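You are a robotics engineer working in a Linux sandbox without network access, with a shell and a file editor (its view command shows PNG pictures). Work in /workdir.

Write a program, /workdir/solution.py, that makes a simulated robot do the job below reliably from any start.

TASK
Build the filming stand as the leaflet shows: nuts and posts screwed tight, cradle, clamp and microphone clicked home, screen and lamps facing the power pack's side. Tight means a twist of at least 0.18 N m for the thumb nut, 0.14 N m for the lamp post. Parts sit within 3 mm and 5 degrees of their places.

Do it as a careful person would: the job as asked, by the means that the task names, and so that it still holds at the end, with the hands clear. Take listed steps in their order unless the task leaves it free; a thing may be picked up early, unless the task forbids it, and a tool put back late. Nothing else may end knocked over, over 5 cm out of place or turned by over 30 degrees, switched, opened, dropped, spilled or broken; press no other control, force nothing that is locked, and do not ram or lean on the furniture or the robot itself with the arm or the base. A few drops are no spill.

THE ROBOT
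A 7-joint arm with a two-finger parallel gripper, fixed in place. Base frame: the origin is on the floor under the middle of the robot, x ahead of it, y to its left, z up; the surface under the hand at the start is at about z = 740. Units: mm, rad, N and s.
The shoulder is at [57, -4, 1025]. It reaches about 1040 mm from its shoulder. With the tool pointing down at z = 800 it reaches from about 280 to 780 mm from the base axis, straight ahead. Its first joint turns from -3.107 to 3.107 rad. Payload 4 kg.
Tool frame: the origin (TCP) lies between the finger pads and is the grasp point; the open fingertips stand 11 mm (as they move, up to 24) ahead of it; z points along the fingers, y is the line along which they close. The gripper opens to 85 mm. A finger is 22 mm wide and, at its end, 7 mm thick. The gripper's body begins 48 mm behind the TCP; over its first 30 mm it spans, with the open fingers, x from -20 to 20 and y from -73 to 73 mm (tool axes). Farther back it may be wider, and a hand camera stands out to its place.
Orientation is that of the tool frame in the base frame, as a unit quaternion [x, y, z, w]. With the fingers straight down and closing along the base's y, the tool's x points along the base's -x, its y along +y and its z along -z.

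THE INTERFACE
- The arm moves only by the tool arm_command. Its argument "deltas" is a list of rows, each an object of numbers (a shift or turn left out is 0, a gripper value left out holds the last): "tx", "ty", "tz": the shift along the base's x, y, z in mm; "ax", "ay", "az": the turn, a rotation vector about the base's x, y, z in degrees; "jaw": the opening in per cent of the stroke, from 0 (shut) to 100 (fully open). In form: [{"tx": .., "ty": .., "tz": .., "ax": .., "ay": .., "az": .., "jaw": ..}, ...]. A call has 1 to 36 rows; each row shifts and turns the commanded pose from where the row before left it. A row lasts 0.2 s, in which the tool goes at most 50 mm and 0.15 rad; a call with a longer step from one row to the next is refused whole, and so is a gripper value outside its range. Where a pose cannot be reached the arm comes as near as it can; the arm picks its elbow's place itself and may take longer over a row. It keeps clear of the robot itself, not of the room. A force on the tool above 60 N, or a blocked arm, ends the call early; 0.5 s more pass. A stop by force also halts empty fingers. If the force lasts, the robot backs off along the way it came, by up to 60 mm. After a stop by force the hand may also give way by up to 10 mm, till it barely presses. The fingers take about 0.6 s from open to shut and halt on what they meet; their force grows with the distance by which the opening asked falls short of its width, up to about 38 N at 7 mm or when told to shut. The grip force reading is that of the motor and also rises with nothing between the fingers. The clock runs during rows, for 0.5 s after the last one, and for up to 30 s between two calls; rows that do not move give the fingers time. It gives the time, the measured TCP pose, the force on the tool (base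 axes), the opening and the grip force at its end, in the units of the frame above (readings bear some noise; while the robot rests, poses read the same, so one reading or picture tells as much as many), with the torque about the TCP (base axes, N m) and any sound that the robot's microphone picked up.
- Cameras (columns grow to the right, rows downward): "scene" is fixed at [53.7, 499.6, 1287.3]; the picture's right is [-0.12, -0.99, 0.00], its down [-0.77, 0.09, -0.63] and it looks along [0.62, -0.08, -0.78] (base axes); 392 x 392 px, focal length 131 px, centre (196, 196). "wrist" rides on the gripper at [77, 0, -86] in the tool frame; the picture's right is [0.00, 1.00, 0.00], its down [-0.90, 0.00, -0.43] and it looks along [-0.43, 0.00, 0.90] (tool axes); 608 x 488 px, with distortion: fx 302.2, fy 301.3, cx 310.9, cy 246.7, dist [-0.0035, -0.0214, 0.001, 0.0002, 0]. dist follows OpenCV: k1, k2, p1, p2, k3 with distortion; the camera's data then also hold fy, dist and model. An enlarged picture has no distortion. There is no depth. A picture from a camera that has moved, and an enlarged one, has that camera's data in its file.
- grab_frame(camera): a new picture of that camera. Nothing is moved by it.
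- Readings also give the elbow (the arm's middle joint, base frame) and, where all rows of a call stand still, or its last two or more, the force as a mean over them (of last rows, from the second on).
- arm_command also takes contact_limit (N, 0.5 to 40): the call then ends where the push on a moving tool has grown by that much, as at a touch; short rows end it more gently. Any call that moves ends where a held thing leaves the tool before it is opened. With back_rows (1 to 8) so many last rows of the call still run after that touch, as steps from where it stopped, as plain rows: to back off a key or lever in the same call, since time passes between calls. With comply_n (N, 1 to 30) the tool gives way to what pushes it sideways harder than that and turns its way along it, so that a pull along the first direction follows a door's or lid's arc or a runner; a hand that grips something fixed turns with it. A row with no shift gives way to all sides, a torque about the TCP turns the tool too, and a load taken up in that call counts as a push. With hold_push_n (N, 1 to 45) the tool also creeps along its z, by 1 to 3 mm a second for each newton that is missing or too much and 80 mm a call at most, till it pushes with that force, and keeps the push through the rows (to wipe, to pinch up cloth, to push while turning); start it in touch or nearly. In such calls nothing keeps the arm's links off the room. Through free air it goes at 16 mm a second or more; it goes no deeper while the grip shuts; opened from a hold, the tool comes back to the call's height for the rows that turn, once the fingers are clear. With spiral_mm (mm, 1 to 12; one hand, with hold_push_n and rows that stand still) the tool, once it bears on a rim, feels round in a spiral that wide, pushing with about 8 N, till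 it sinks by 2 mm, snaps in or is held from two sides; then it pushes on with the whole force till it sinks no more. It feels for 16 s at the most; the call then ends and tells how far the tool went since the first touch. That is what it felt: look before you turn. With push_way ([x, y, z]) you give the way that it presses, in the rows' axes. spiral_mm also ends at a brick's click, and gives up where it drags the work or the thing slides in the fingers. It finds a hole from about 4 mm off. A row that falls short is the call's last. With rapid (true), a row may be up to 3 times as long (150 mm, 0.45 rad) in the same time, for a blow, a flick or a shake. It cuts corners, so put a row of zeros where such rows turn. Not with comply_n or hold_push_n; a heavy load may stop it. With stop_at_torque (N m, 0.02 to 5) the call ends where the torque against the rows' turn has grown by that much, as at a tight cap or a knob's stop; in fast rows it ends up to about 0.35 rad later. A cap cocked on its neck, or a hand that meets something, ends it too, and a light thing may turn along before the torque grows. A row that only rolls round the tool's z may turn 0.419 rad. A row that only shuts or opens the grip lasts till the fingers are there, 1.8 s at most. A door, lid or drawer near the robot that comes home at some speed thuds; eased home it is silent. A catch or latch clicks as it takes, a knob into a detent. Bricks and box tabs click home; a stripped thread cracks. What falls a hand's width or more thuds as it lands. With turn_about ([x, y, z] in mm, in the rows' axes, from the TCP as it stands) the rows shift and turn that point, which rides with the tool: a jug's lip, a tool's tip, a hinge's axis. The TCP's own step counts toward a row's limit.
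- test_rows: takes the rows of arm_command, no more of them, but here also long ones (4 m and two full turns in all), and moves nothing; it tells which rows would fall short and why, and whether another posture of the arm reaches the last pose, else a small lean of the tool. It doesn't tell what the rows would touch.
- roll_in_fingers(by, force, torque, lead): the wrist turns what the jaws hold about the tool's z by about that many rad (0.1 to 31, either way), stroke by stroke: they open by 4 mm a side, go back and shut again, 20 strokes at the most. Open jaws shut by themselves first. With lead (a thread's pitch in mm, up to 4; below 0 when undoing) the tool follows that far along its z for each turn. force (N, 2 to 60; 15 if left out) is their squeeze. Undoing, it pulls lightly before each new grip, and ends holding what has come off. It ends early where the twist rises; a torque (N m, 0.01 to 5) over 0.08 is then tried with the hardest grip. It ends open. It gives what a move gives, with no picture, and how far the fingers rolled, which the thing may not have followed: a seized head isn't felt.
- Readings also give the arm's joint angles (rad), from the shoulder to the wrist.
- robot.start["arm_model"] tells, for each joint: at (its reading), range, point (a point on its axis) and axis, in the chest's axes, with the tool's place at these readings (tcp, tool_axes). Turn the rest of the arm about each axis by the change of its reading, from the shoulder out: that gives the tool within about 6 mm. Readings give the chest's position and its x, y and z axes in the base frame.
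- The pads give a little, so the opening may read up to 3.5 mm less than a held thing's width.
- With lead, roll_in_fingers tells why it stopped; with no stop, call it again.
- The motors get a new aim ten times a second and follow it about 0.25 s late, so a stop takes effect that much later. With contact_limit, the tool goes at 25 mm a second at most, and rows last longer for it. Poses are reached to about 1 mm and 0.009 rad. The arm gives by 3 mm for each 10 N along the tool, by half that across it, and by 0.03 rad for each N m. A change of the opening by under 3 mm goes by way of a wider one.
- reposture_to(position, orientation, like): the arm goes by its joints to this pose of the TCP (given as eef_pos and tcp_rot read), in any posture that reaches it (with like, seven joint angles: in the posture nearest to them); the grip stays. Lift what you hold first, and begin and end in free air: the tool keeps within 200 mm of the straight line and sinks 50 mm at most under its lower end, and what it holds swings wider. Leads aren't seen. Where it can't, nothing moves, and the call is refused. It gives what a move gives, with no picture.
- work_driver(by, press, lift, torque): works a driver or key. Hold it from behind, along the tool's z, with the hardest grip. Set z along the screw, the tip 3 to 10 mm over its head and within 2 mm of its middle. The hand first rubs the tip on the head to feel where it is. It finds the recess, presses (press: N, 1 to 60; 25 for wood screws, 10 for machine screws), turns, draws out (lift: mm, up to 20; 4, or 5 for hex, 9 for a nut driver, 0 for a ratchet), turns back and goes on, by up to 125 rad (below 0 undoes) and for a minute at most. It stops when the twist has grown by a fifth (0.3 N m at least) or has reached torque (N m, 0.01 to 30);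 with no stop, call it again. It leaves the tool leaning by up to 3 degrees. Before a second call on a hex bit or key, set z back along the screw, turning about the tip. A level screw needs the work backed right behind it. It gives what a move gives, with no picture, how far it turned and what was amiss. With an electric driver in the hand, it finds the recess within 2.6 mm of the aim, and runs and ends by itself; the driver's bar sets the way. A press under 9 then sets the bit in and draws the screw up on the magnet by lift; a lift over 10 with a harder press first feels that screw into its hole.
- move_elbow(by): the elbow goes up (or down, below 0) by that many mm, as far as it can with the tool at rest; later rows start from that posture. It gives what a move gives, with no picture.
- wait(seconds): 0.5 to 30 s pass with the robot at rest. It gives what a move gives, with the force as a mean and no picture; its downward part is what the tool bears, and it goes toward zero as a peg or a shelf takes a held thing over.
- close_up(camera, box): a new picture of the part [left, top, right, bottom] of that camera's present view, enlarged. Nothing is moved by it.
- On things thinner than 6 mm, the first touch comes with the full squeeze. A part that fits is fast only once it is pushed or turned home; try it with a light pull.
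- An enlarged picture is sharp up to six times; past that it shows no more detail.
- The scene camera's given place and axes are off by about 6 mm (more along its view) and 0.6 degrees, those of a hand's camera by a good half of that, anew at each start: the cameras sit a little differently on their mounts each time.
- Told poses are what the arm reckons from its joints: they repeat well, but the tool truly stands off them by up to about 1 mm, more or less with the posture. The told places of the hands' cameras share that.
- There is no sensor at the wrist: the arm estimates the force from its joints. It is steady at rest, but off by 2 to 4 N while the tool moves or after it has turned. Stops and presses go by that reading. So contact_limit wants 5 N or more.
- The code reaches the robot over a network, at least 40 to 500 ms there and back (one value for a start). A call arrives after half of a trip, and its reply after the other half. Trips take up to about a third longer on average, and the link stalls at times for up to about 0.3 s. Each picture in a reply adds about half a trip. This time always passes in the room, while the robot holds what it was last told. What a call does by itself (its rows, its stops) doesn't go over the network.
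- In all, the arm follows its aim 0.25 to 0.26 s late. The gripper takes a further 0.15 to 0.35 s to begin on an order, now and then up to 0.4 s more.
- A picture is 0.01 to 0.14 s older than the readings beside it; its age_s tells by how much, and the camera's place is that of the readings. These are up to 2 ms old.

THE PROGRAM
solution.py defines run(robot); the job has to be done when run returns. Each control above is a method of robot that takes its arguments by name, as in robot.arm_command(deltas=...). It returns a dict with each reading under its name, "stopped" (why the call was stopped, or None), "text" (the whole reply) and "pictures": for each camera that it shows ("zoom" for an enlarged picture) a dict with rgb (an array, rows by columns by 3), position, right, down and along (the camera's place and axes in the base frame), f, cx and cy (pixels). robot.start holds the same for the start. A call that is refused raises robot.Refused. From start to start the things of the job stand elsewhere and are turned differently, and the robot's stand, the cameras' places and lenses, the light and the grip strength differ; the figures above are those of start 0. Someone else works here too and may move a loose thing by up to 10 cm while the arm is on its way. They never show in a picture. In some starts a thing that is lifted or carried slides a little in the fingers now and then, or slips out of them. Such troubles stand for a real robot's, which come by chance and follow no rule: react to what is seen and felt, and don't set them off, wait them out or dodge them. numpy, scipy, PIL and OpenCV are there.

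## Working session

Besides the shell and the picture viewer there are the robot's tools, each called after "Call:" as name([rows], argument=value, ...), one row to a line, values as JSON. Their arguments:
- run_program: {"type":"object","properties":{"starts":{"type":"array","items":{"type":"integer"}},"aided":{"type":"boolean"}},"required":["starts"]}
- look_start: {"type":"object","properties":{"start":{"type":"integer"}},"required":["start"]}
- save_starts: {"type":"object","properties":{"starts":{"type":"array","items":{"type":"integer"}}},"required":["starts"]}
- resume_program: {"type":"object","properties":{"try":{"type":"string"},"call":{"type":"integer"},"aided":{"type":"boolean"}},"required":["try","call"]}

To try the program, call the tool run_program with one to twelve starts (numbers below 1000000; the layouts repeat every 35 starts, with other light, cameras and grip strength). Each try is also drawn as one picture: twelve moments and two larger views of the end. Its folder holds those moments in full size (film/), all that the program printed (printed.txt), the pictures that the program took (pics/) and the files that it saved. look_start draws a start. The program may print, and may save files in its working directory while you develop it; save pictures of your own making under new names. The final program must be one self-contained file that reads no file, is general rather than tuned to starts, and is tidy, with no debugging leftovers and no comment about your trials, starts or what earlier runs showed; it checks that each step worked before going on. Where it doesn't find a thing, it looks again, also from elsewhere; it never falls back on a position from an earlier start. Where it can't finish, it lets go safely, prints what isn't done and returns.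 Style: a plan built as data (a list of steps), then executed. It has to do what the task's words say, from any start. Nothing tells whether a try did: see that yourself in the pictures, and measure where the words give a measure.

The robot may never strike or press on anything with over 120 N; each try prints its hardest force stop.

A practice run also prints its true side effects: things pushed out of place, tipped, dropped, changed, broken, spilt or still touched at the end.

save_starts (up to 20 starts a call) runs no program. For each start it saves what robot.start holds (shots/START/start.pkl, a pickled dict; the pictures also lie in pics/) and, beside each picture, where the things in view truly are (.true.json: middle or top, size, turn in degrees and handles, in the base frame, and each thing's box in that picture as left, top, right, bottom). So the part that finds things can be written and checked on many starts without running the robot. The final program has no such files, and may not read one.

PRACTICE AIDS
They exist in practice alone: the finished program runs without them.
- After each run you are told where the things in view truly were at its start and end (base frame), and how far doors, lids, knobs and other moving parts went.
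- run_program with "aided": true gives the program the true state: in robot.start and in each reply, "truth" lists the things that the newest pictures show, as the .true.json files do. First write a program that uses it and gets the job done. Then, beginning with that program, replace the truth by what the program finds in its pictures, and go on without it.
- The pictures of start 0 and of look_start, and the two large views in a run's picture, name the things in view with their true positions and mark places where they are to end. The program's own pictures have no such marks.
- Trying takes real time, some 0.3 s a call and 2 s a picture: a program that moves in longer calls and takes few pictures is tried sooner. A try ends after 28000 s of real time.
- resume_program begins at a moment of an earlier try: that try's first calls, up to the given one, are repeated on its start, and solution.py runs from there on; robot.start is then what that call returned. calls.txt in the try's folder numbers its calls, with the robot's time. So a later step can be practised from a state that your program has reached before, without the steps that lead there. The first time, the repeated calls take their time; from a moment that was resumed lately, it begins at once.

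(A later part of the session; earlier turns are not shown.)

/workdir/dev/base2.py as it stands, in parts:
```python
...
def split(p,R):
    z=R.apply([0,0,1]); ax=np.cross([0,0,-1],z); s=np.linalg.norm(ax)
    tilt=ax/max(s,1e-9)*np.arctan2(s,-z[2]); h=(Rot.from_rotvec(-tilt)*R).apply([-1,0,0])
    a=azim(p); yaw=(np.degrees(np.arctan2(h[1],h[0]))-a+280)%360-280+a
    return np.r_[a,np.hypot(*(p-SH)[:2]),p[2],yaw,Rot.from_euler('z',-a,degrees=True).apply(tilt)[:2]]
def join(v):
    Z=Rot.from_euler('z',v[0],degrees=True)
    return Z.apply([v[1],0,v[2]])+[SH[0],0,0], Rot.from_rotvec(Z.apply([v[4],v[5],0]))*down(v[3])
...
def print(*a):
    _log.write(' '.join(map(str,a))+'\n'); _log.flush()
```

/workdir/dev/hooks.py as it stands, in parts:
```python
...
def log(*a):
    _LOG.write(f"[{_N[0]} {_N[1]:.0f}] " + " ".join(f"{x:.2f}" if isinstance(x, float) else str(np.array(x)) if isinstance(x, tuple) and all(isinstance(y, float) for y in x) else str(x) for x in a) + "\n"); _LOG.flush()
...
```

```bash
cd /workdir && sed -n 420,900p src/f_builder.py; cat src/g_plan.py; cat dev/hooks.py dev/build.py
```

```text
        for _ in range(6):
            if stops(1 if stopped % 2 else 8, step.twist + 0.05):
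                stopped += 1
                if stops(0.7, step.twist + 0.15) or stopped == 2:
                    return
            else:
                stopped = 0
        raise Trouble(f"the {step.kind} does not get tight")

    def check(self, step, part):
        """Makes sure by a look that the part sits at its seat."""
        seat = part.pose
        score = self.scene.measure(part, [self.arm.picture(part.corners, 15)], 3, spin=2)
        miss = difference(part.pose, seat)
        log("  check", step.name, score, miss)  #dev
        part.pose = seat

    def attempt(self, step, first):
        if not self.held:
            self.take(step)
        part = self.held
        self.aim(step, first)
        self.insert(step)
        if step.thread:
            self.run_down(step)
            self.tighten(step)
        part.holder = self.built[step.base]
        self.let_go(self.goal_of(step))
        self.check(step, part)
        part.fitted = True
        self.built[step.name] = part

    def recover(self, step):
        """Gets the hand into free air and looks for what may have changed."""
        arm, part = self.arm, self.held
        place = arm.pose[:3, 3]
        if part and arm.opening < 0.55 * self.grasp.grip.width:
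            self.held = None
            self.scene.forget(part)
            self.draw_back()
            self.seek(part.kind, place)
        elif part:
            self.lift(step.depth + 10)
            self.find_stand()
        else:
            self.draw_back()

    def carry_out(self, step):
        log("STEP", step.name)  #dev
        for count in range(6):
            try:
                if count:
                    self.recover(step)
                return self.attempt(step, count == 0)
            except Trouble as trouble:
                log("TROUBLE", trouble)  #dev
                last = trouble
        raise last


# ---------------------------------------------------------------- the leaflet's steps

SIDES = (("left", -1), ("right", 1))
PLAN = [
    Step("remote", "remote", "foot", (55, -36, 14), 5),
    Step("power pack", "power pack", "foot", (-30, -36, 14), 6),
    *[Step(f"{side} spacer", "spacer", "foot", (94 * sign, 28, 14), 58) for side, sign in SIDES],
    Step("cross bar", "cross bar", "foot", (0, 28, 49), 23),
    *[Step(f"{side} thumb nut", "thumb nut", "foot", (94 * sign, 28, 57), 15, thread=7.5, twist=0.18)
      for side, sign in SIDES],
    *[Step(f"{side} lamp post", "lamp post", "cross bar", (148 * sign, 0, 8), 9, thread=3.7, twist=0.14)
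      for side, sign in SIDES],
    Step("cradle", "cradle", "cross bar", (0, 0, 8), 7, click=True),
    *[Step(f"{side} lamp", "lamp", f"{side} lamp post", (0, 0, 45), 11) for side, _ in SIDES],
    *[Step(f"{side} filter", "filter", f"{side} lamp", (0, -15.3, 4), 40) for side, _ in SIDES],
    Step("phone", "phone", "cradle", (0, 0, 5), 40),
    Step("clamp", "clamp", "cradle", (0, 0, 62), 8, click=True),
    Step("microphone", "microphone", "clamp", (0, 0, 15), 9, click=True),
    Step("windscreen", "windscreen", "microphone", (0, 0, 22), 18),
]


def run(robot):
    robot = Spy(robot)  #dev
    builder = Builder(robot)
    try:
        if not restore(builder):  #dev
            builder.arm.unfold()  #dedent
            builder.find_foot()  #dedent
            builder.survey()  #dedent
        for step in PLAN:
            if step.name in builder.built: continue  #dev
            save(builder)  #dev
            builder.carry_out(step)
        save(builder)  #dev
    except (Trouble, robot.Refused) as trouble:
        print(f"Not done: {', '.join(step.name for step in PLAN if step.name not in builder.built)} ({trouble})")


# ---- development hooks
import pickle as _pk, base64 as _b64, time as _tm
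np.set_printoptions(suppress=True, linewidth=250, precision=2)
_LOG = open("log.txt", "w"); _N = [0, 0.0]; _T0 = _tm.time()
def log(*a):
    _LOG.write(f"[{_N[0]} {_N[1]:.0f}] " + " ".join(f"{x:.2f}" if isinstance(x, float) else str(np.array(x)) if isinstance(x, tuple) and all(isinstance(y, float) for y in x) else str(x) for x in a) + "\n"); _LOG.flush()
def brief(p): return np.r_[p[:3, 3], heading(p[:3, 0]), angle_between(p[:3, 2], [0, 0, 1])].round(1)
def state(arm):
    r = arm.reply
    extra = [l for l in r["text"].split("\n") if l.split(":")[0] not in ("time", "eef_pos", "tcp_rot", "force", "wrist_torque", "gripper_width", "finger_force", "joint angles", "elbow", "chest position", "chest axes")]
    return f"F{r['force']} T{r['wrist_torque']} w{r['gripper_width']} g{r['finger_force']} " + " | ".join(extra)
def snap(view, body, screens=()):
    im = np.clip(255 * (view.rgb[..., ::-1] / 255.) ** (1 / 1.5), 0, 255).astype(np.uint8).copy()
    t = Trace(view, *body, 1, [*view.fingers, *screens])
    if t.share:
        for p, h in zip(t.pixels, t.hits()): cv2.circle(im, tuple(np.round(p * 16).astype(int)), 16, (0, 255, 0) if h > .5 else (0, 0, 255), -1, cv2.LINE_AA, 4)
    view.n = getattr(view, "n", -1) + 1
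    name = f"v{_N[0]}{'abcdefghijklmnopqrstuvwxyz'[view.n % 26]}"
    _SNAPS[name] = (cv2.imencode(".jpg", im[::-1, ::-1])[1].tobytes(), body[1], view.mount.pose, view.fingers[0][1], [k for k, v in KINDS.items() if v.shape is body[0]], [([k for k, v in KINDS.items() if v.shape is s], p) for s, p in screens])
    _pk.dump((name, _SNAPS.pop(name)), _SF); _SF.flush()
    return name
_TF = open("truth.pkl", "wb"); _SNAPS = {}; _SF = open("snaps.pkl", "wb"); _ST = {}
class Spy:
    def __init__(s, r): s.r = r; s.start = r.start; s.Refused = r.Refused
    def __getattr__(s, n):
        def f(**k):
            _N[0] += 1
            rep = getattr(s.r, n)(**k); _N[1] = rep.get("time", _N[1])
            if rep.get("truth"): _pk.dump((_N[0], rep["truth"]), _TF); _TF.flush()
            for l in rep["text"].split("\n"):
                if l.startswith("heard") and "snap" not in l or l.startswith("stopped") and not any(w in l for w in ("as much as was asked", "torque", "sank")): log("NOTE", n, l)
            return rep
        return f
def save(b):
    T = b.scene.things
    _ST[_N[0]] = dict(mount=b.arm.mount.pose, offset=b.arm.offset, level=b.scene.level, front=b.scene.front, lens={k: v for k, v in b.arm.lens.items() if k != "rgb"},
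        things=[(t.kind.name, t.pose, T.index(t.holder) if t.holder in T else None, t.fitted) for t in T], built={k: T.index(v) for k, v in b.built.items()},
        reply={k: v for k, v in b.arm.reply.items() if k not in ("pictures", "truth")}, n=_N[0])
    _pk.dump(_ST, open("states.pkl", "wb")); log("SAVED", _N[0], "real", round(_tm.time() - _T0), "cpu", round(_tm.process_time()))
_STATE = None
def restore(b):
    if not _STATE: return False
    d = _STATE; b.arm.mount.pose = d["mount"]; b.arm.offset = d["offset"]; b.scene.level = d["level"]; b.scene.front = d.get("front", 0); b.arm.pose = b.arm.measured()
    T = b.scene.things = [Thing(KINDS[n], p, None, f) for n, p, h, f in d["things"]]
    for t, x in zip(T, d["things"]): t.holder = None if x[2] is None else T[x[2]]
    b.built = {k: T[i] for k, i in d["built"].items()}; _N[0] = d["n"]
    return True
_Spy0 = Spy.__init__
def _spy_init(s, r):
    _Spy0(s, r)
    if _STATE: s.start = {**_STATE["reply"], "pictures": {"wrist": {**_STATE["lens"], "rgb": np.zeros((488, 608, 3), np.uint8)}}}
Spy.__init__ = _spy_init
"""build.py final | dev [RUN CALL] [extra.py]"""
import glob,sys,pickle,base64,re
src=''.join(open(f).read() for f in sorted(glob.glob('/workdir/src/*.py')))
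if sys.argv[1]=='final':
    out=[]
    for l in src.split('\n'):
        if l.endswith('#dev'): continue
        if l.endswith('#dedent'): l=l[4:-len('  #dedent')]
        out.append(l)
    src='\n'.join(out)
else:
    src+=open('/workdir/dev/hooks.py').read(); a=sys.argv[2:]
    extra=[x for x in a if x.endswith('.py')]; a=[x for x in a if x not in extra]
    if a:
        st=pickle.load(open(f'/workdir/runs/{a[0]}/states.pkl','rb'))[int(a[1])]
        src+=f'_STATE=_pk.loads(_b64.b64decode({base64.b64encode(pickle.dumps(st))!r}))\n'
    for e in extra: src+=open(e).read()
compile(src,'s','exec'); open('/workdir/solution.py','w').write(src)
```

```bash
cd /workdir && ls runs | tail -20; cat dev/lg.sh dev/t19.py dev/lib.py dev/sn.py dev/st.py; ls runs/013*
```

```text
007_start11
007_start2
007_start3
007_start4
007_start5
007_start6
007_start7
007_start8
007_start9
008_start7
009_start0
010_start19
010_start33
010_start7
011_start7
012_start7
013_start1
013_start19
013_start3
013_start32
#!/bin/bash
# lg.sh RUN PATTERN [width]
grep -E "$2" /workdir/runs/$1/log.txt | sed -E "s/(\| )?joints allow a turn about the tool's z of: \[[^]]*\]//; s/ +/ /g; s/; the commanded pose now lies on the row's line, as far along as the tool got//; s/the force on the tool changed by as much as was asked/force/; s/mean force: \[[^]]*\]//; s/\(the readings are from after the stop\)//g; s/the commanded pose is now the measured one//g" | cut -c1-${3:-260}
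exec(open('/workdir/dev/lib.py').read()); exec(open('src/g_plan.py').read())
KN={v[0]:k for k,v in NAMES.items()}; BY={KN[k.shape]:k for k in KINDS.values() if k.shape in KN}
def scene_of(s):
    b=Builder.__new__(Builder); b.scene=sc=Scene(); b.built={}; seen=[]
    for t in truth(s):
        if t['name'] in BY and not any(o.kind is BY[t['name']] and length(o.pose[:3,3]-tpose(t)[:3,3])<5 for o in sc.things): sc.things.append(Thing(BY[t['name']],tpose(t)))
    bar=sc.named('cross bar')[0]
    if not sc.named('foot'):
        yaw=-45 if abs(wrapped(heading(bar.pose[:3,0])+45,180))<22 else -90
        sc.things.append(Thing(KINDS['foot'],shift(*bar.pose[:2,3],740)@turn(z=yaw)@shift(y=-145)))
    for t in list(sc.things):
        h={'cross bar':'bar rest','phone':'phone block','cradle':'cradle block','microphone':'microphone block'}.get(t.kind.name)
        if h: t.holder=Thing(KINDS[h],shift(z=740-t.pose[2,3])@t.pose); sc.things.append(t.holder)
    F=sc.named('filter')
    if len(F)==2:
        h=Thing(KINDS['filter block'],shift(*(F[0].pose+F[1].pose)[:2,3]/2,740)@turn(z=heading(F[0].pose[:3,0]))); sc.things.append(h); F[0].holder=F[1].holder=h
    b.built['foot']=sc.named('foot')[0]; b.built['foot'].fitted=True
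    return b
if __name__=='__main__':
  for s in map(int,sys.argv[1:]):
    b=scene_of(s); sc=b.scene; out=[]; t00=time.time()
    for st in PLAN:
        k=KINDS[st.kind]; L=[p for p in sc.named(k.name) if not p.fitted]
        if L:
            p=L[0]; t0=time.time(); note=''
            for _ in range(2):
                g=choose_grasp(sc,p,[b.seat_of(st)@t for t in k.twins],[0] if st.thread else ALL_LEANS)
                if g: break
                try: g2=b.choose_regrasp(p); note+=f'regrasp{angle_between((p.pose@g2.hold)[:3,2],-UP):.0f} '; p.pose=g2.goal; p.holder=None
                except Trouble as e: note+='FAIL '; break
            if g:
                a=angle_between((p.pose@g.hold)[:3,2],-UP); c=abs(90-angle_between((p.pose@g.hold)[:3,1],UP))
                if a>1 or g.grip is not k.grips[0]: note+=f'lean{a:.0f}'+(f' cant{c:.0f}' if c>1 else '')+(f' g{k.grips.index(g.grip)}' if g.grip is not k.grips[0] else '')
            if note or not g: out.append(f'{k.name}:{note}{"" if g else " NONE"}'+(f'({time.time()-t0:.0f}s)' if time.time()-t0>4 else ''))
        else: p=Thing(k,np.eye(4)); sc.things.append(p)
        p.pose=b.seat_of(st); p.fitted=True; p.holder=b.built[st.base]; b.built[st.name]=p
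    print(s,f'{time.time()-t00:.0f}s',' | '.join(out),flush=True)
import glob,pickle,json,os,sys,time
for _f in sorted(glob.glob('/workdir/src/[a-f]_*.py')): exec(compile(open(_f).read(),_f,'exec'))
np.set_printoptions(suppress=True,linewidth=200,precision=2)
sys.path.insert(0,'/workdir/dev')
from mont import mont
def load(path,mount):
    d=pickle.load(open(path+'.pkl','rb'))
    if 'cam' in d:
        c=dict(d['cam']); c['rgb']=cv2.imread(path+'.png')[...,::-1].copy(); v=View(c,mount,d['last']['gripper_width']); v.truth=d['truth']
    else:
        v=View(list(d['pictures'].values())[0],mount,85.2); v.truth=d.get('truth')
    return v
def draw(v,items,scale=2,fing=True):
    im=cv2.resize(v.rgb[...,::-1],None,fx=scale,fy=scale,interpolation=cv2.INTER_CUBIC)
    im=np.clip(255*(im/255.)**(1/1.6),0,255).astype(np.uint8)
    for sh,pose in items:
        t=Trace(v,sh,pose,1,v.fingers if fing else ())
        if not t.share: continue
        for p,h in zip(t.pixels,t.hits()):
            cv2.circle(im,tuple(np.round(((p+.5)*scale-.5)*16).astype(int)),16,(0,255,0) if h>.5 else (0,0,255),-1,cv2.LINE_AA,4)
    return im[::-1,::-1].copy()
def tile(ims,cols,out='/workdir/pics/m.png'):
    h=max(i.shape[0] for i in ims); w=max(i.shape[1] for i in ims)
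    ims=[cv2.copyMakeBorder(i,0,h-i.shape[0],0,w-i.shape[1],0) for i in ims]
    while len(ims)%cols: ims.append(ims[0]*0)
    cv2.imwrite(out,np.vstack([np.hstack(ims[i:i+cols]) for i in range(0,len(ims),cols)]))
def rect(v,frame,xs,ys,ppm,grid=10):
    X,Y=np.meshgrid(np.arange(xs[0],xs[1],1/ppm),np.arange(ys[1],ys[0],-1/ppm))
    px,_=v.project(carry(frame,np.stack([X,Y,0*X],-1)))
    im=cv2.remap(v.rgb[...,::-1],px.astype(np.float32),None,cv2.INTER_CUBIC)
    im=np.clip(255*(im/255.)**(1/1.7),0,255).astype(np.uint8)
    gx=np.arange(np.ceil(xs[0]/grid)*grid,xs[1],grid); gy=np.arange(np.ceil(ys[0]/grid)*grid,ys[1],grid)
    for x in gx:
        cv2.putText(im,f'{x:g}',(int((x-xs[0])*ppm)-8,10),0,0.35,(0,255,255))
        for y in gy: cv2.drawMarker(im,(int(round((x-xs[0])*ppm)),int(round((ys[1]-y)*ppm))),(255,255,0),cv2.MARKER_CROSS,4)
    for y in gy: cv2.putText(im,f'{y:g}',(0,int((ys[1]-y)*ppm)+4),0,0.35,(0,255,255))
    return im
def calib(items,mount,reach=5,fix=None):
    """items: [shape,pose,views,spread]"""
    n=len(items); strayed=np.zeros(6*n+6); spread=np.r_[np.hstack([i[3] for i in items]),4,4,4,.6,.6,.6]
    for blur in blurs(reach)+[.3]:
        terms=[]
        for k,(sh,pose,views,_) in enumerate(items):
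            for v in views:
                t=Trace(v,sh,pose,3*blur,v.fingers)
                if not t.share: continue
                L=np.zeros((len(t.points),6*n+6)); L[:,6*k:6*k+6]=leverage(t,pose); L[:,-6:]=-leverage(t,v.pose); terms.append((t,L))
        ch=solve(terms,spread,strayed,blur); strayed+=ch
        for k in range(n): items[k][1]=items[k][1]@nudge(ch[6*k:6*k+6])
        mount.pose=mount.pose@nudge(ch[-6:])
def vec(p): return np.r_[p[:3,3],rotation_vector(p)]
NAMES={'stand foot':(FOOT,0,0),'shutter remote':(REMOTE,0,0),'power pack':(PACK,0,0),'spacer tube':(SPACER,0,0),'cross bar':(BAR,0,0),'thumb nut':(NUT,0,0),'lamp post':(POST,0,0),'phone cradle':(CRADLE,0,7),'video lamp':(LAMP,2.8,0),'filming phone':(PHONE,0,0),'warm filter':(FILTER,0,0),'top clamp':(CLAMP,0,8),'microphone':(MICROPHONE,0,9),'foam windscreen':(WINDSCREEN,0,0)}
def truth(s):
    T={}
    L=[t for f in glob.glob(f'/workdir/shots/{s%35}/pics/*.true.json') for t in json.load(open(f))['things']]
    L+=[t for f in glob.glob(f'/workdir/runs/007_start{s%35}/*.pkl') for t in pickle.load(open(f,'rb'))['truth'] or []]
    for t in L: T[(t['name'],tuple(t.get('centre',t.get('top'))))]=t
    return list(T.values())
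def tpose(t):
    sh,dy,dz=NAMES[t['name']]
    return shift(*t['centre'][:2],t['foot_top_z'][0]+dz)@turn(z=t['yaw'])@shift(y=dy)
def log(*a): pass
def brief(p): return np.r_[p[:3, 3], heading(p[:3, 0]), angle_between(p[:3, 2], [0, 0, 1])].round(1)
def picfile(run,n):
    calls=[int(l.split()[0]) for l in open(f'/workdir/runs/{run}/calls.txt') if 'close_up' in l]
    F=sorted(glob.glob(f'/workdir/runs/{run}/pics/*_zoom.png'),key=lambda f:int(os.path.basename(f).split('_')[0]))
    return F[calls[-len(F):].index(n)]
def pic(run,n,mount,w=85.2):
    f=picfile(run,n); c=json.load(open(f[:-4]+'.json')); c['rgb']=cv2.imread(f)[...,::-1].copy()
    return View(c,mount,w)
"""sn.py RUN COLS SCALE names..."""
import sys,pickle,cv2,numpy as np,glob
def snaps(run):
    f=open(f'/workdir/runs/{run}/snaps.pkl','rb'); S={}
    while True:
        try: k,v=pickle.load(f); S[k]=v
        except Exception: return S
if __name__=='__main__':
    run=sys.argv[1]; S=snaps(run); cols=int(sys.argv[2]); sc=float(sys.argv[3]); ims=[]
    for n in sys.argv[4:]:
        if 'start' in n: run=n; S=snaps(run); continue
        im=cv2.imdecode(np.frombuffer(S[n][0],np.uint8),1) if n in S else cv2.imread(glob.glob(f'/workdir/runs/{run}/pics/{int(n):03d}_*.png')[0])[::-1,::-1]
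        im=cv2.resize(im,(int(608*sc),int(488*sc)),interpolation=cv2.INTER_AREA); cv2.putText(im,run[4:]+' '+n,(4,14),0,.45,(0,255,255)); ims.append(im)
    while len(ims)%cols: ims.append(ims[0]*0)
    cv2.imwrite('/workdir/pics/m.png',np.vstack([np.hstack(ims[i:i+cols]) for i in range(0,len(ims),cols)]))
"""st.py RUNGLOB : per step, figures of all runs"""
import sys,glob,re,collections
import numpy as np
D=collections.defaultdict(lambda:collections.defaultdict(list))
def nums(s): return [float(x) for x in re.findall(r'-?\d+\.\d*',s)]
for f in sorted(x for g in sys.argv[1:] for x in glob.glob(f'/workdir/runs/{g}/log.txt')):
    for blk in open(f).read().split('STEP ')[1:]:
        k=blk.split('\n')[0].replace('left ','').replace('right ','')
        for l in blk.split('\n'):
            if ' lowered ' in l: v=nums(l); D[k]['lat'].append(np.hypot(*v[:2])); D[k]['h'].append(v[2])
            if ' check ' in l: v=nums(l); D[k]['score'].append(v[0]); D[k]['miss'].append(np.hypot(*v[1:3])); D[k]['yaw'].append(abs(v[6]))
            if ' hold  ' in l: v=nums(l); D[k]['kept'].append(v[6]); D[k]['gain'].append(v[7]-v[6])
            if ' rolled 8' in l: D[k]['rolled'].append(nums(l.split('rolled:')[1])[0])
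            if f'measure {k} 1' in l: D[k]['meas'].append(nums(l)[6])
for k,d in D.items(): print(k.ljust(10),' '.join(f'{n} {min(v):.2f}/{np.median(v):.2f}/{max(v):.2f}'.replace('0.','.') if n not in('lat','miss','yaw','gain') else f'{n} {np.median(v):.2f}/{max(v):.2f}'.replace('0.','.') for n,v in sorted(d.items())))
runs/013_start1:
calls.txt
film
film.png
log.txt
pics
printed.txt
snaps.pkl
solution.py
states.pkl
truth.pkl

runs/013_start19:
calls.txt
film
film.png
log.txt
pics
printed.txt
snaps.pkl
solution.py
states.pkl
truth.pkl

runs/013_start3:
calls.txt
film
film.png
log.txt
pics
printed.txt
snaps.pkl
solution.py
states.pkl
truth.pkl

runs/013_start32:
calls.txt
film
film.png
log.txt
pics
printed.txt
snaps.pkl
solution.py
states.pkl
truth.pkl
```

```bash
cd /workdir && bash dev/lg.sh 013_start3 "STEP|TROUBLE|NOTE|GONE|SLID|lowered|spiral|lifted|stroke|rolled|blocked" 210 | head -130
```

```text
[26 47] STEP remote
[34 100] lifted None F[0.4, 0.7, 0.7] T[-0.28, 0.26, 0.09] w29.0 g27.5 
[40 113] lowered True [ 0.25 0.37 -0.01 0.28 0.18 0.03] F[0.3, 0.7, -0.2] T[-0.02, -0.01, 0.0] w29.0 g26.5 | stopped in row 10: force
[43 117] STEP power pack
[51 132] lifted None F[-0.4, -0.1, -1.9] T[-0.05, -0.14, -0.05] w30.0 g26.5 
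[57 146] lowered True [ 0.14 0.64 -0.17 0.05 -0.04 -0.22] F[-0.7, 0.5, 0.5] T[0.11, -0.07, 0.0] w30.0 g26.9 | stopped in row 10: force
[60 150] STEP left spacer
[68 168] lifted None F[0.5, 0.9, 0.1] T[-0.07, 0.17, 0.01] w22.1 g27.1 
[74 183] lowered True [ 0.1 -0.01 -0.43 -0.08 -0.03 -0.15] F[1.3, 0.5, 0.5] T[-0.04, 0.33, 0.13] w22.1 g26.6 | stopped in row 24: force
[77 187] STEP right spacer
[85 203] lifted None F[-0.1, -0.7, -1.5] T[0.12, -0.1, -0.13] w20.5 g26.8 
[91 217] lowered False [-0.03 -0.07 -1.13 0.12 0.01 0.14] F[-1.6, -0.2, 5.1] T[-0.35, 0.11, 0.16] w20.5 g26.7 
[94 221] STEP cross bar
[102 238] lifted None F[1.7, 0.1, -2.4] T[0.07, 0.27, -0.06] w30.0 g26.7 
[108 250] lowered True [ 0.12 0.31 -0.15 0.14 -0.31 0.07] F[0.8, -1.8, -1.4] T[0.21, 0.09, -0.13] w30.0 g26.6 | stopped in row 16: force
[111 253] STEP left thumb nut
[119 271] lifted None F[0.2, 0.4, -2.0] T[-0.06, -0.05, 0.01] w28.1 g26.7 
[125 281] lowered False [ 0.12 -0.14 6.42 -0.03 0.24 0.09] F[-0.6, -1.4, 3.5] T[-0.04, 0.1, -0.04] w28.1 g26.9 
[126 285] stroke 1880.06 5.62 F[0.8, -0.1, 5.3] T[0.18, -0.22, -0.02] w28.1 g26.5 
[130 299] stroke 1580.06 1.32 F[-2.7, -1.5, 2.6] T[0.15, -0.97, -0.88] w25.7 g16.3 
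[134 314] stroke 1280.06 -0.08 F[-0.9, 1.1, 2.0] T[0.32, -0.77, -0.81] w27.7 g20.1 
[138 328] stroke 980.06 -0.98 F[-1.9, 5.0, 2.2] T[0.31, -0.61, -0.93] w25.7 g14.7 
[142 342] stroke 680.06 -2.58 F[-3.0, 1.8, 1.6] T[0.23, -0.94, -0.89] w27.1 g19.4 
[146 357] stroke 380.06 -3.68 F[-3.9, 1.0, 3.8] T[-0.06, -0.92, -0.86] w25.7 g14.0 
[150 370] stroke 80.06 -4.08 F[-2.9, 2.3, 6.1] T[0.33, -0.7, -1.03] w26.1 g13.1 
[154 381] stroke -0.00 -4.09 F[-4.1, 3.8, 7.0] T[-0.02, -0.88, -0.65] w27.7 g24.9 
[157 402] rolled 8 0.23 -3.78 F[-4.4, 2.6, 2.7] T[0.43, -1.15, -1.11] w40.9 g0.1  | fingers rolled: 2.077 | strokes: 3 | stopped: the twist at the wrist rose to the torque asked for
[158 414] rolled 0.70 0.33 -3.68 F[-4.2, 2.1, 2.9] T[0.45, -1.14, -1.1] w38.9 g0.1  | fingers rolled: 0.017 | strokes: 2 | stopped: the twist at the wrist rose to the torque asked for
[161 419] STEP right thumb nut
[169 435] lifted None F[0.8, 0.3, -2.5] T[0.0, 0.17, -0.03] w26.1 g26.9 
[170 438] NOTE arm_command stopped in row 7: the held thing left the tool; 
[170 438] TROUBLE the thumb nut has slipped out
[172 444] TROUBLE the arm stopped on its way (it fell short)
[197 489] lifted None F[-0.4, 0.2, -0.6] T[0.01, -0.1, -0.03] w26.1 g27.0 
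[203 501] lowered True [-0.01 -0.4 7.08 0.02 -0.32 0.01] F[0.9, -1.6, 1.1] T[0.02, 0.07, 0.06] w26.1 g26.9 | stopped in row 11: force
[204 504] stroke 1891.78 5.89 F[2.2, -1.0, -1.7] T[0.07, 0.28, 0.36] w26.1 g26.9 | stopped in row 8: the torque grew by the amount asked; 
[208 518] stroke 1591.91 3.99 F[-2.1, -4.2, 0.7] T[0.23, -0.58, -0.63] w27.7 g22.8 
[212 533] stroke 1291.91 2.89 F[-0.7, 3.0, 1.7] T[0.26, -0.47, -0.71] w25.7 g13.9 
[216 547] stroke 991.91 1.59 F[-2.2, -0.5, 2.9] T[-0.03, -0.48, -0.65] w27.1 g22.5 
[220 561] stroke 691.91 0.39 F[-0.5, 3.2, 0.7] T[0.32, -0.6, -0.58] w25.7 g13.9 
[224 575] stroke 391.91 -0.91 F[-1.8, -3.2, 0.8] T[0.25, -0.48, -0.66] w27.1 g16.2 
[228 590] stroke 91.91 -3.31 F[-2.2, -1.2, 2.2] T[0.15, -0.32, -0.71] w27.7 g19.8 
[232 600] stroke 0.00 -3.22 F[-1.6, 3.1, 3.0] T[0.2, -0.66, -0.71] w26.1 g15.3 
[235 620] rolled 8 0.23 -2.62 F[-4.6, 3.7, 2.1] T[-0.03, -1.17, -0.95] w40.9 g0.0  | fingers rolled: 2.461 | strokes: 3 | stopped: the twist at the wrist rose to the torque asked for
[236 633] rolled 0.70 0.33 -2.42 F[-5.5, 2.2, 1.4] T[0.31, -1.29, -0.97] w38.9 g0.0  | fingers rolled: 0.017 | strokes: 2 | stopped: the twist at the wrist rose to the torque asked for
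[239 637] STEP left lamp post
[247 653] lifted None F[-0.5, 0.8, -1.4] T[-0.1, -0.24, 0.02] w22.1 g26.6 
[249 656] hold SLID [-1.86 -0.09 5.74 0.05 -1.01 -0.02] 0.40 0.74 v249a
[253 664] lowered False [ 0.16 -1.16 1.82 -0.32 0.22 -0.49] F[-1.0, -4.2, 3.4] T[-0.02, -0.18, 0.03] w22.1 g26.9 
[254 667] stroke 790.30 1.18 F[0.0, -4.0, 6.2] T[0.0, 0.1, -0.08] w22.1 g26.4 
[258 682] stroke 490.30 -2.22 F[-2.9, -0.4, 2.4] T[0.11, -0.83, -0.89] w22.1 g16.1 
[262 697] stroke 190.30 -3.32 F[-4.2, -4.9, 2.8] T[0.41, -0.7, -0.88] w22.1 g15.6 
[266 711] stroke -0.00 -4.56 F[-6.0, -2.4, 3.1] T[0.35, -1.1, -1.02] w22.4 g16.6 
[269 731] rolled 8 0.19 -4.88 F[-3.7, 2.1, 2.8] T[0.3, -1.01, -0.85] w34.0 g0.1  | fingers rolled: 1.658 | strokes: 3 | stopped: the twist at the wrist rose to the torque asked for
[270 743] rolled 0.70 0.29 -4.58 F[-2.7, 2.8, 1.7] T[0.22, -0.89, -0.87] w33.3 g0.0  | fingers rolled: 0.017 | strokes: 2 | stopped: the twist at the wrist rose to the torque asked for
[273 747] STEP right lamp post
[281 764] lifted None F[-0.4, 0.5, 0.2] T[0.05, -0.16, -0.17] w22.1 g26.9 
[287 775] lowered True [ 0.31 -0.26 2.45 -0.19 -0.36 0.06] F[0.1, -0.2, 2.2] T[-0.11, 0.11, 0.0] w22.1 g26.9 | stopped in row 10: force
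[288 778] stroke 792.05 1.84 F[-1.0, -2.8, -1.6] T[-0.01, 0.54, 0.2] w22.1 g26.7 
[292 792] stroke 492.05 0.74 F[-3.0, -0.6, -0.7] T[0.37, -0.35, -0.66] w22.1 g16.6 
[296 806] stroke 192.05 -0.76 F[-4.8, -1.1, 1.0] T[-0.02, -0.27, -0.52] w22.4 g16.4 
[300 819] stroke 0.00 -1.96 F[-5.8, -2.0, 3.0] T[0.43, -0.69, -1.12] w22.1 g16.1 
[303 840] rolled 8 0.19 -1.76 F[-4.0, 0.5, 1.4] T[0.53, -0.79, -0.86] w34.0 g0.2  | fingers rolled: 1.693 | strokes: 3 | stopped: the twist at the wrist rose to the torque asked for
[304 852] rolled 0.70 0.29 -1.56 F[-2.7, -0.1, 1.9] T[0.56, -0.65, -0.93] w33.3 g0.1  | fingers rolled: 0.017 | strokes: 2 | stopped: the twist at the wrist rose to the torque asked for
[307 857] STEP cradle
[315 875] lifted None F[0.9, 0.5, -0.3] T[-0.23, 0.05, -0.05] w22.1 g27.1 
[321 889] lowered True [-0.06 0.54 0.54 0.16 -0.04 -0.14] F[-0.6, 1.1, -0.3] T[-0.13, -0.07, -0.12] w22.1 g27.0 | heard: snap | stopped in row 11: force
[324 893] STEP left lamp
[336 927] lifted None F[-1.1, -1.0, -1.6] T[0.11, -0.09, 0.02] w56.1 g26.5 
[343 945] lowered True [-0.91 -0.16 0.69 -0.07 0.07 -0.17] F[-0.7, 0.2, 0.2] T[0.09, -0.24, 0.06] w56.1 g26.9 | stopped in row 13: force
[346 950] STEP right lamp
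[358 978] lifted None F[-1.6, -0.5, -2.3] T[-0.03, -0.2, 0.02] w56.1 g26.2 
[360 983] hold SLID [-0.63 -0.05 4.19 0.02 0.66 -0.01] 0.24 0.76 v360a
[364 992] lowered True [ 0.25 0.37 -0.53 0.39 0.07 -0.16] F[0.1, 0.5, 0.8] T[0.03, 0.06, -0.06] w56.1 g26.9 | stopped in row 13: force
[367 996] STEP left filter
[379 1028] lifted None F[0.1, -0.5, -1.7] T[0.0, -0.04, -0.16] w2.3 g21.2 
[385 1045] lowered False [ 0.09 0.31 0.14 -0.2 0.25 0.05] F[-0.8, -1.3, 6.4] T[-0.09, -0.1, -0.13] w2.3 g20.9 
[388 1049] STEP right filter
[400 1083] lifted None F[1.0, -0.2, -0.1] T[0.04, 0.25, 0.0] w2.3 g21.3 
[406 1100] lowered True [ 0.19 0.66 0.82 -0.02 -0.02 -0.02] F[0.3, -0.6, 0.4] T[-0.05, 0.0, -0.18] w2.3 g21.4 | stopped in row 20: force
[409 1104] STEP phone
[421 1136] lifted None F[-0.1, 0.0, -1.2] T[-0.07, 0.03, -0.05] w8.2 g26.8 
[427 1149] lowered True [ 0.36 -0.14 0.03 -0.04 -0.22 0.13] F[-0.3, 1.9, 0.6] T[-0.21, -0.15, 0.21] w8.2 g26.8 | stopped in row 20: force
[430 1152] STEP clamp
[438 1173] lifted None F[0.4, -0.6, 0.6] T[-0.05, 0.12, 0.0] w17.2 g26.1 
[444 1186] lowered True [-0.15 0.22 2.06 0.37 0.24 0.23] F[-0.6, -0.8, 1.3] T[-0.03, -0.02, -0.16] w17.2 g27.2 | heard: snap | stopped in row 12: force
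[447 1190] STEP microphone
[455 1210] lifted None F[1.1, -0.5, -0.5] T[-0.11, 0.07, 0.02] w18.8 g27.5 
[461 1222] lowered True [0.38 0.68 0.59 0. 0.17 0.22] F[-0.4, -0.2, 0.8] T[0.07, 0.0, -0.04] w18.8 g26.8 | heard: snap | stopped in row 12: force
[464 1227] STEP windscreen
[472 1244] lifted None F[0.6, -1.2, -0.8] T[0.17, 0.09, -0.08] w29.7 g26.4 
[478 1257] lowered False [-0.13 0.01 -0.39 -0.07 0.07 -0.37] F[-1.0, 0.6, 5.5] T[0.06, -0.17, -0.11] w29.7 g26.9 
```

View /workdir/runs/013_start3/film.png

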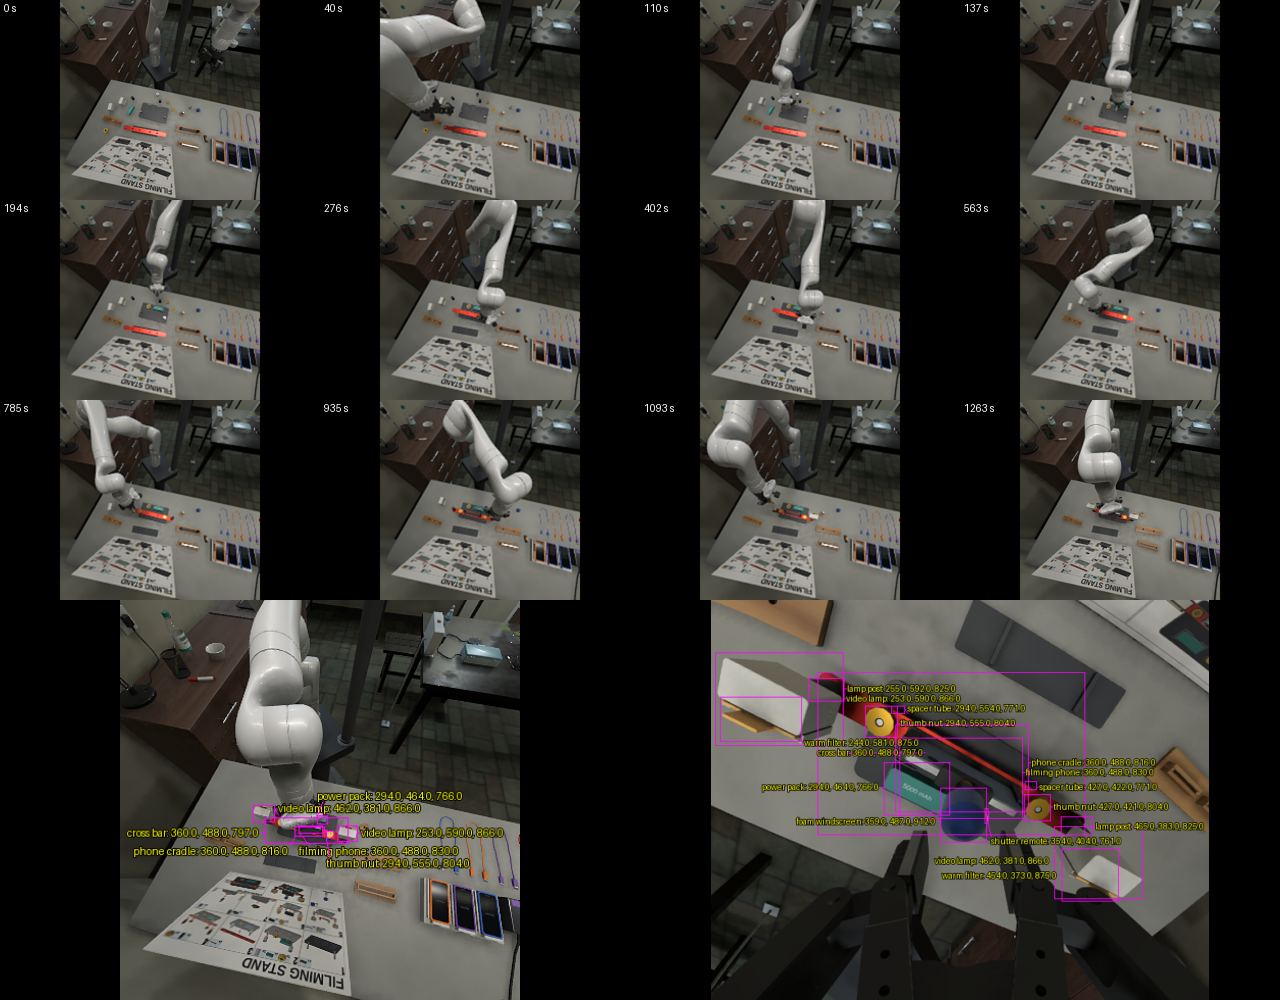

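```bash
cd /workdir && cat runs/013_start3/printed.txt | head -20; bash dev/lg.sh 013_start1 "." 200 | awk '/STEP left lamp$/,0' | head -60; sed -n 168,175p runs/013_start3/calls.txt | cut -c1-200
```

```text
[305 875] STEP left lamp
[306 879] travel [641.5 319.6 933.5 128.8 180. ] height 75 rows 7 None 
[307 879] picture: pose off by [-0.36 0.2 -0.53 0.14 -0.15 -0.07]
[307 879] measure filter 1 [-0.72 0.28 0. -0. 0. -0.14] 0.66 [0.7 0.74] v307a
[307 879] measure lamp 1 [-0. 0. 0. -0. -0. -0.44] 0.46 [0.8 0.73] v307b
[308 886] travel [641.5 319.6 888.5 -71.2 180. ] height 75 rows 28 None 
[309 886] picture: pose off by [ 0.5 0.5 0.75 0.33 -0.14 0.05]
[310 893] travel [641.5 319.6 888.5 108.8 180. ] height 75 rows 26 None 
[311 893] picture: pose off by [ 0.52 0.35 -0.08 0.21 -0.23 0.26]
[311 893] measure lamp 3 [ 0.26 -0.08 -0.04 -0.26 -0.21 0.12] 0.54 [0.79 0.88] v311a
[311 893] front lamp [0.56, 0.38] [640.6 322.6 739.5 21.9 0.3]
[311 893] grasp cost 22.68 ((0, 0, 36), 26.4, 46.4, array([ 29.05, 666.58, -235.46, -187.11, 1.24, 9.92]))
[312 899] travel [649.5 326.4 830.9 21.9 170. ] height 125 rows 15 None 
[313 899] picture: pose off by [-1.45 -0.42 0.81 0.12 -0.05 -0.36]
[313 899] measure lamp 1 [-0.4 -0.2 0. 0. -0. 0.38] 0.55 [0.72 0.97] v313a
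[313 899] measure lamp 4 [ 0.29 0.14 0.15 0. 0. -0.1 ] 0.55 [0.72 0.97] v313b
[315 903] picture: pose off by [ 0.8 -0.02 0.25 0.13 -0.1 -0.1 ]
[315 903] measure lamp 5 [ 0.02 -0.01 -0.08 0. 0. -0.03] 0.53 [0.72 0.96] v315a
[316 906] shut [-0.93 -0.19 0.6 -0.06 -0.19 -0.08] F[3.2, 0.1, 0.5] T[0.12, 0.51, -0.17] w26.1 g35.9  
[317 908] lifted it fell short F[2.6, -0.5, -13.7] T[0.08, -0.42, 0.05] w26.1 g36.1 
[317 908] TROUBLE the lamp is caught
[318 910] NOTE arm_command stopped in row 5: the arm was blocked; 
[318 910] lifted stopped in row 5: the arm was blocked;  F[3.4, -0.7, -9.3] T[0.1, -0.17, 0.17] w26.1 g35.9 | stops so far: 1 | stopped in row 5: the arm was blocked; 
[318 910] TROUBLE the lamp is caught
[319 912] lifted it fell short F[3.9, -1.2, -13.0] T[0.05, -0.23, 0.17] w26.1 g36.0 | stops so far: 1
[319 912] TROUBLE the lamp is caught
[320 914] NOTE arm_command stopped in row 5: the arm was blocked; 
[320 914] lifted stopped in row 5: the arm was blocked;  F[-2.8, -0.8, -11.1] T[0.17, -0.57, 0.07] w26.1 g36.4 | stops so far: 2 | stopped in row 5: the arm was blocked; 
[320 914] TROUBLE the lamp is caught
[321 916] lifted it fell short F[3.3, -0.4, -11.5] T[-0.04, -0.32, 0.12] w26.1 g36.0 | stops so far: 2
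[321 916] TROUBLE the lamp is caught
[322 919] NOTE arm_command stopped in row 5: the arm was blocked; 
[322 919] lifted stopped in row 5: the arm was blocked;  F[2.0, -2.2, -11.1] T[0.18, -0.49, -0.02] w26.1 g35.9 | stops so far: 3 | stopped in row 5: the arm was blocked; 
[322 919] TROUBLE the lamp is caught
168 433.3 s arm_command
169 435.3 s arm_command
170 437.6 s arm_command
171 439.8 s arm_command
172 443.5 s arm_command
173 445.6 s arm_command
174 448.5 s arm_command
175 448.9 s close_up
```

View /workdir/runs/013_start1/film.png

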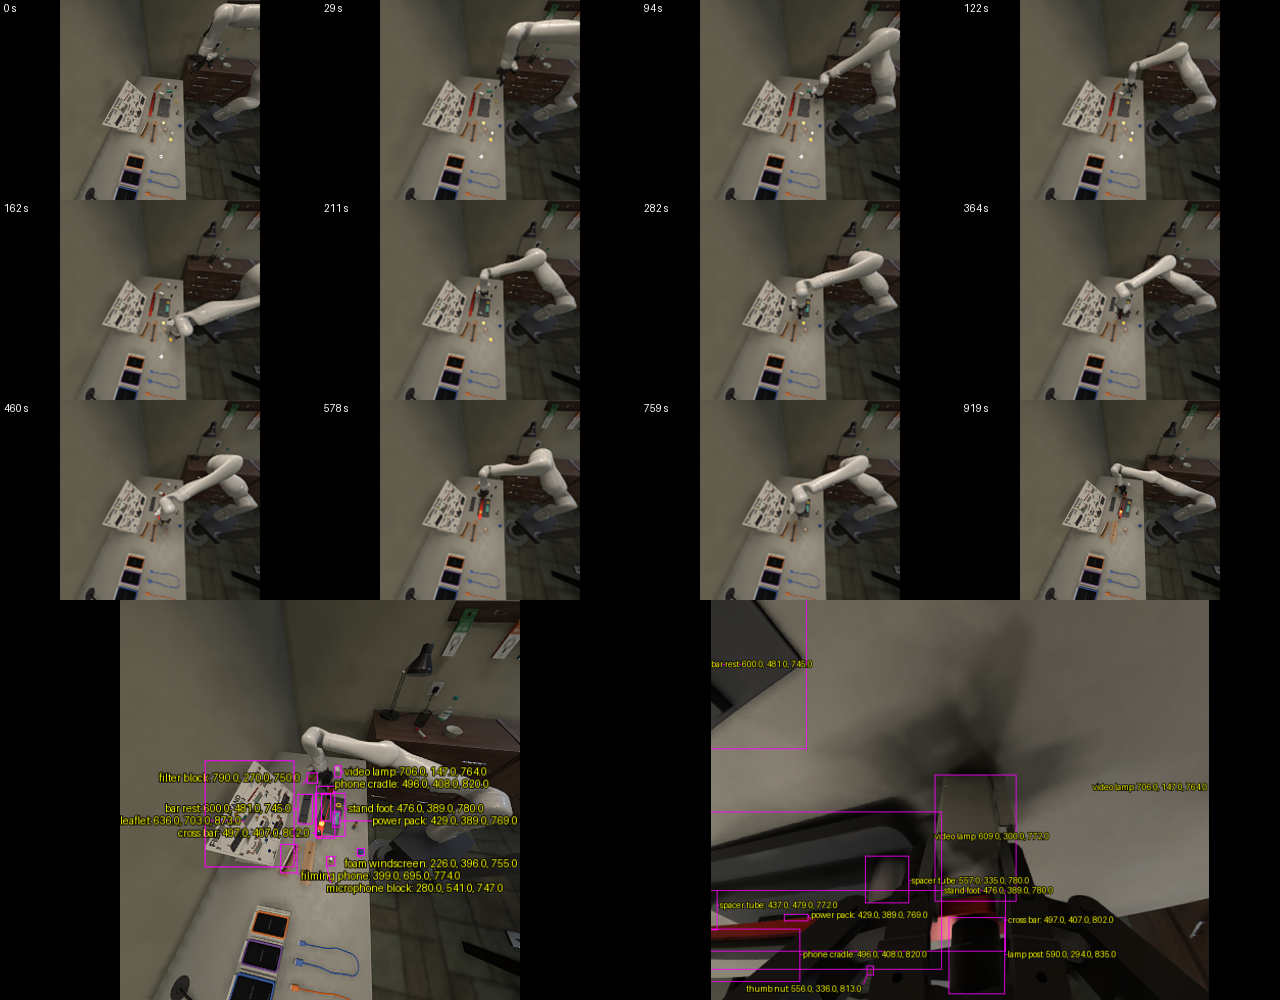

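```bash
cd /workdir && cat > dev/st2.py <<'E'
"""st2.py RUNGLOB : edge matches by phase"""
import sys,glob,re,collections
import numpy as np
D=collections.defaultdict(lambda:collections.defaultdict(list))
for f in sorted(x for g in sys.argv[1:] for x in glob.glob(f'/workdir/runs/{g}/log.txt')):
    for blk in open(f).read().split('STEP ')[1:]:
        L=blk.split('\n'); k=L[0].replace('left ','').replace('right ','')
        for i,l in enumerate(L[:-1]):
            m=re.search(r'measure (.*?) (\d+) \[.*\] ([\d.]+) \[\s*([\d.]+)\s+([\d.]+)\s*\] (v\w+)',l)
            if not m: continue
            e=(float(m[4]),float(m[5]),f.split('start')[1].split('/')[0]+m[6])
            if ' check ' in L[i+1]: D[k]['check'].append(e)
            elif ' shut ' in L[i+1]: D[k]['last'].append(e)
            elif ' hold ' in L[i-1]: D[k]['base'].append(e)
            elif m[2]=='1': D[m[1]]['one'].append(e)
for k,d in D.items(): print(k.ljust(10),' | '.join(f'{n} {min(v)[0]:.2f}({min(v)[1]:.1f} {min(v)[2]})/{np.median([x[0] for x in v]):.2f}' for n,v in sorted(d.items())))
E
python3 dev/st2.py '013*'; bash dev/lg.sh 013_start3 "^\[17[0-3] " 300; bash dev/lg.sh 013_start19 "." 170 | grep -B14 -A12 TROUBLE | head -50
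```

```text
lamp post  base 0.90(0.2 3v251b)/0.92 | check 0.90(1.0 19v295a)/0.93 | last 0.80(1.0 32v234a)/0.88 | one 0.73(1.0 19v263a)/0.89
remote     base 0.79(0.2 19v39b)/0.83 | check 0.93(0.8 19v44a)/0.94 | last 0.89(1.0 19v33a)/0.91 | one 0.89(1.0 3v28c)/0.92
power pack base 0.76(0.2 3v55b)/0.85 | check 0.91(0.9 32v76a)/0.94 | last 0.91(1.0 3v49a)/0.92 | one 0.86(1.0 32v61a)/0.92
lamp       base 0.82(0.5 3v339b)/0.90 | check 0.77(1.0 32v368a)/0.82 | last 0.64(1.0 3v334a)/0.73 | one 0.68(1.0 3v326c)/0.78
spacer     base 0.79(0.3 32v86b)/0.81 | check 0.84(0.9 19v78a)/0.85 | last 0.75(1.0 19v84a)/0.79 | one 0.73(1.0 1v81a)/0.82
microphone base 0.63(0.9 3v459b)/0.65 | check 0.83(1.0 3v464a)/0.91 | last 0.81(1.0 19v441a)/0.84 | one 0.75(1.0 32v450a)/0.81
thumb nut  base 0.73(0.2 3v121b)/0.80 | check 0.81(1.0 32v177a)/0.89 | last 0.04(1.0 19v168a)/0.90 | one 0.00(1.0 19v173b)/0.87
windscreen base 0.76(0.9 19v462b)/0.82 | check 0.72(1.0 3v481a)/0.76 | last 0.57(1.0 3v470a)/0.59 | one 0.63(1.0 3v468a)/0.75
cross bar  base 0.85(0.4 3v106b)/0.86 | check 0.85(0.7 19v112a)/0.85 | last 0.70(0.6 19v101a)/0.74 | one 0.81(1.0 19v97a)/0.85
cradle     base 0.78(0.3 3v319b)/0.84 | check 0.74(1.0 1v305a)/0.76 | last 0.67(1.0 3v313a)/0.67 | one 0.76(1.0 32v129d)/0.80
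phone      base 0.67(0.4 3v423b)/0.76 | check 0.84(0.9 19v418a)/0.86 | last 0.64(0.8 3v419a)/0.73 | one 0.62(0.6 19v297a)/0.79
filter     base 0.72(0.8 3v404b)/0.77 | check 0.87(0.8 19v376a)/0.93 | last 0.76(0.9 3v398a)/0.88 | one 0.59(0.8 19v378a)/0.76
clamp      base 0.82(0.1 19v430b)/0.86 | check 0.89(1.0 32v448a)/0.89 | last 0.84(1.0 19v424a)/0.84 | one 0.73(1.0 3v309c)/0.80
[170 438] NOTE arm_command stopped in row 7: the held thing left the tool; 
[170 438] travel [427.2 421.6 868.2 60.1 179.9] height 75 rows 12 stopped in row 7: the held thing left the tool;  F[3.2, -0.4, -0.9] T[-0.02, 0.46, -0.19] w0.0 g21.6 | stopped in row 7: the held thing left the tool; 
[170 438] TROUBLE the thumb nut has slipped out
[172 444] travel [ 271.9 507.3 1029.5 127.3 180. ] height 75 rows 6 it fell short F[1.4, 0.2, -2.8] T[-0.11, 0.35, -0.02] w85.1 g0.0 
[172 444] TROUBLE the arm stopped on its way (it fell short)
[162 363] STEP right thumb nut
[163 367] travel [527.1 439.7 916.9 3.3 180. ] height 75 rows 10 None 
[164 367] picture: pose off by [-0.26 -0.21 -0.77 -0.04 0.22 -0.12]
[164 367] measure phone 1 [-1.18 0.02 -0. -0. -0. 0.19] 0.82 [0.86 0.78] v164a
[164 367] measure thumb nut 1 [-0.94 -0.21 -0. 0. 0. -1.42] 0.77 [0.81 1. ] v164b
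[164 367] measure windscreen 1 [-0.89 0.79 -0. -0. 0. -0. ] 0.63 [0.75 1. ] v164c
[164 367] grasp cost 0.17 ((0, 0, 10), 27, 47, array([ 43.31, 640.72, -257.44, -190.05, 0. , 0. ]))
[165 369] travel [526.2 439.5 809.6 33.3 180. ] height 75 rows 6 None 
[166 369] picture: pose off by [-0.29 0.02 0.27 0.28 -0.15 0.14]
[166 369] measure thumb nut 1 [-3.18 2.22 0. 0. -0. -3.4 ] 0.89 [0.93 1. ] v166a
[166 369] measure thumb nut 2 [-0.1 -0.07 -0.2 -0. -0. -0.22] 0.51 [0.93 1. ] v166b
[168 372] picture: pose off by [0.61 0.39 0.09 0.15 0.04 0.07]
[168 372] measure thumb nut 3 [-0.03 -0.01 -0.05 -0. -0. -0.19] 0.34 [0.04 1. ] v168a
[169 375] shut [-0.68 -0.22 -0.02 -0.25 0.05 0.34] F[0.7, -1.7, 1.5] T[0.13, 0.1, -0.03] w0.0 g22.9  
[170 376] TROUBLE the fingers missed the thumb nut
[172 379] travel [522.9 441.7 916.6 23.7 180. ] height 75 rows 4 None 
[173 379] picture: pose off by [-0.84 0.5 0.61 -0.22 0.01 -0.17]
[173 379] measure phone 1 [ 0.78 -3.13 0. 0. 0. -0.9 ] 0.62 [0.65 0.74] v173a
[173 379] measure thumb nut 1 [-0.37 -0.12 0. 0. -0. -0.27] 0.00 [0. 1.] v173b
[173 379] measure windscreen 1 [-0.1 -0.25 -0. -0. 0. -0. ] 0.65 [0.75 1. ] v173c
[173 379] GONE thumb nut
[174 383] travel [ 522.9 441.7 1029.4 103.7 180. ] height 75 rows 13 None 
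[175 383] picture: pose off by [-0.32 0.26 -0.83 0.34 0.03 -0.24]
[176 387] travel [ 522.9 441.7 1029.4 -16.3 180. ] height 75 rows 18 None 
[177 387] picture: pose off by [ 0.01 -0.32 1.55 0.28 0.17 0.38]
[177 387] found thumb nut 0.74 [ 456.3 487.6 739.4 -102.6 0. ]
[178 389] travel [456.3 487.6 916.9 -9.1 180. ] height 75 rows 6 None 
```

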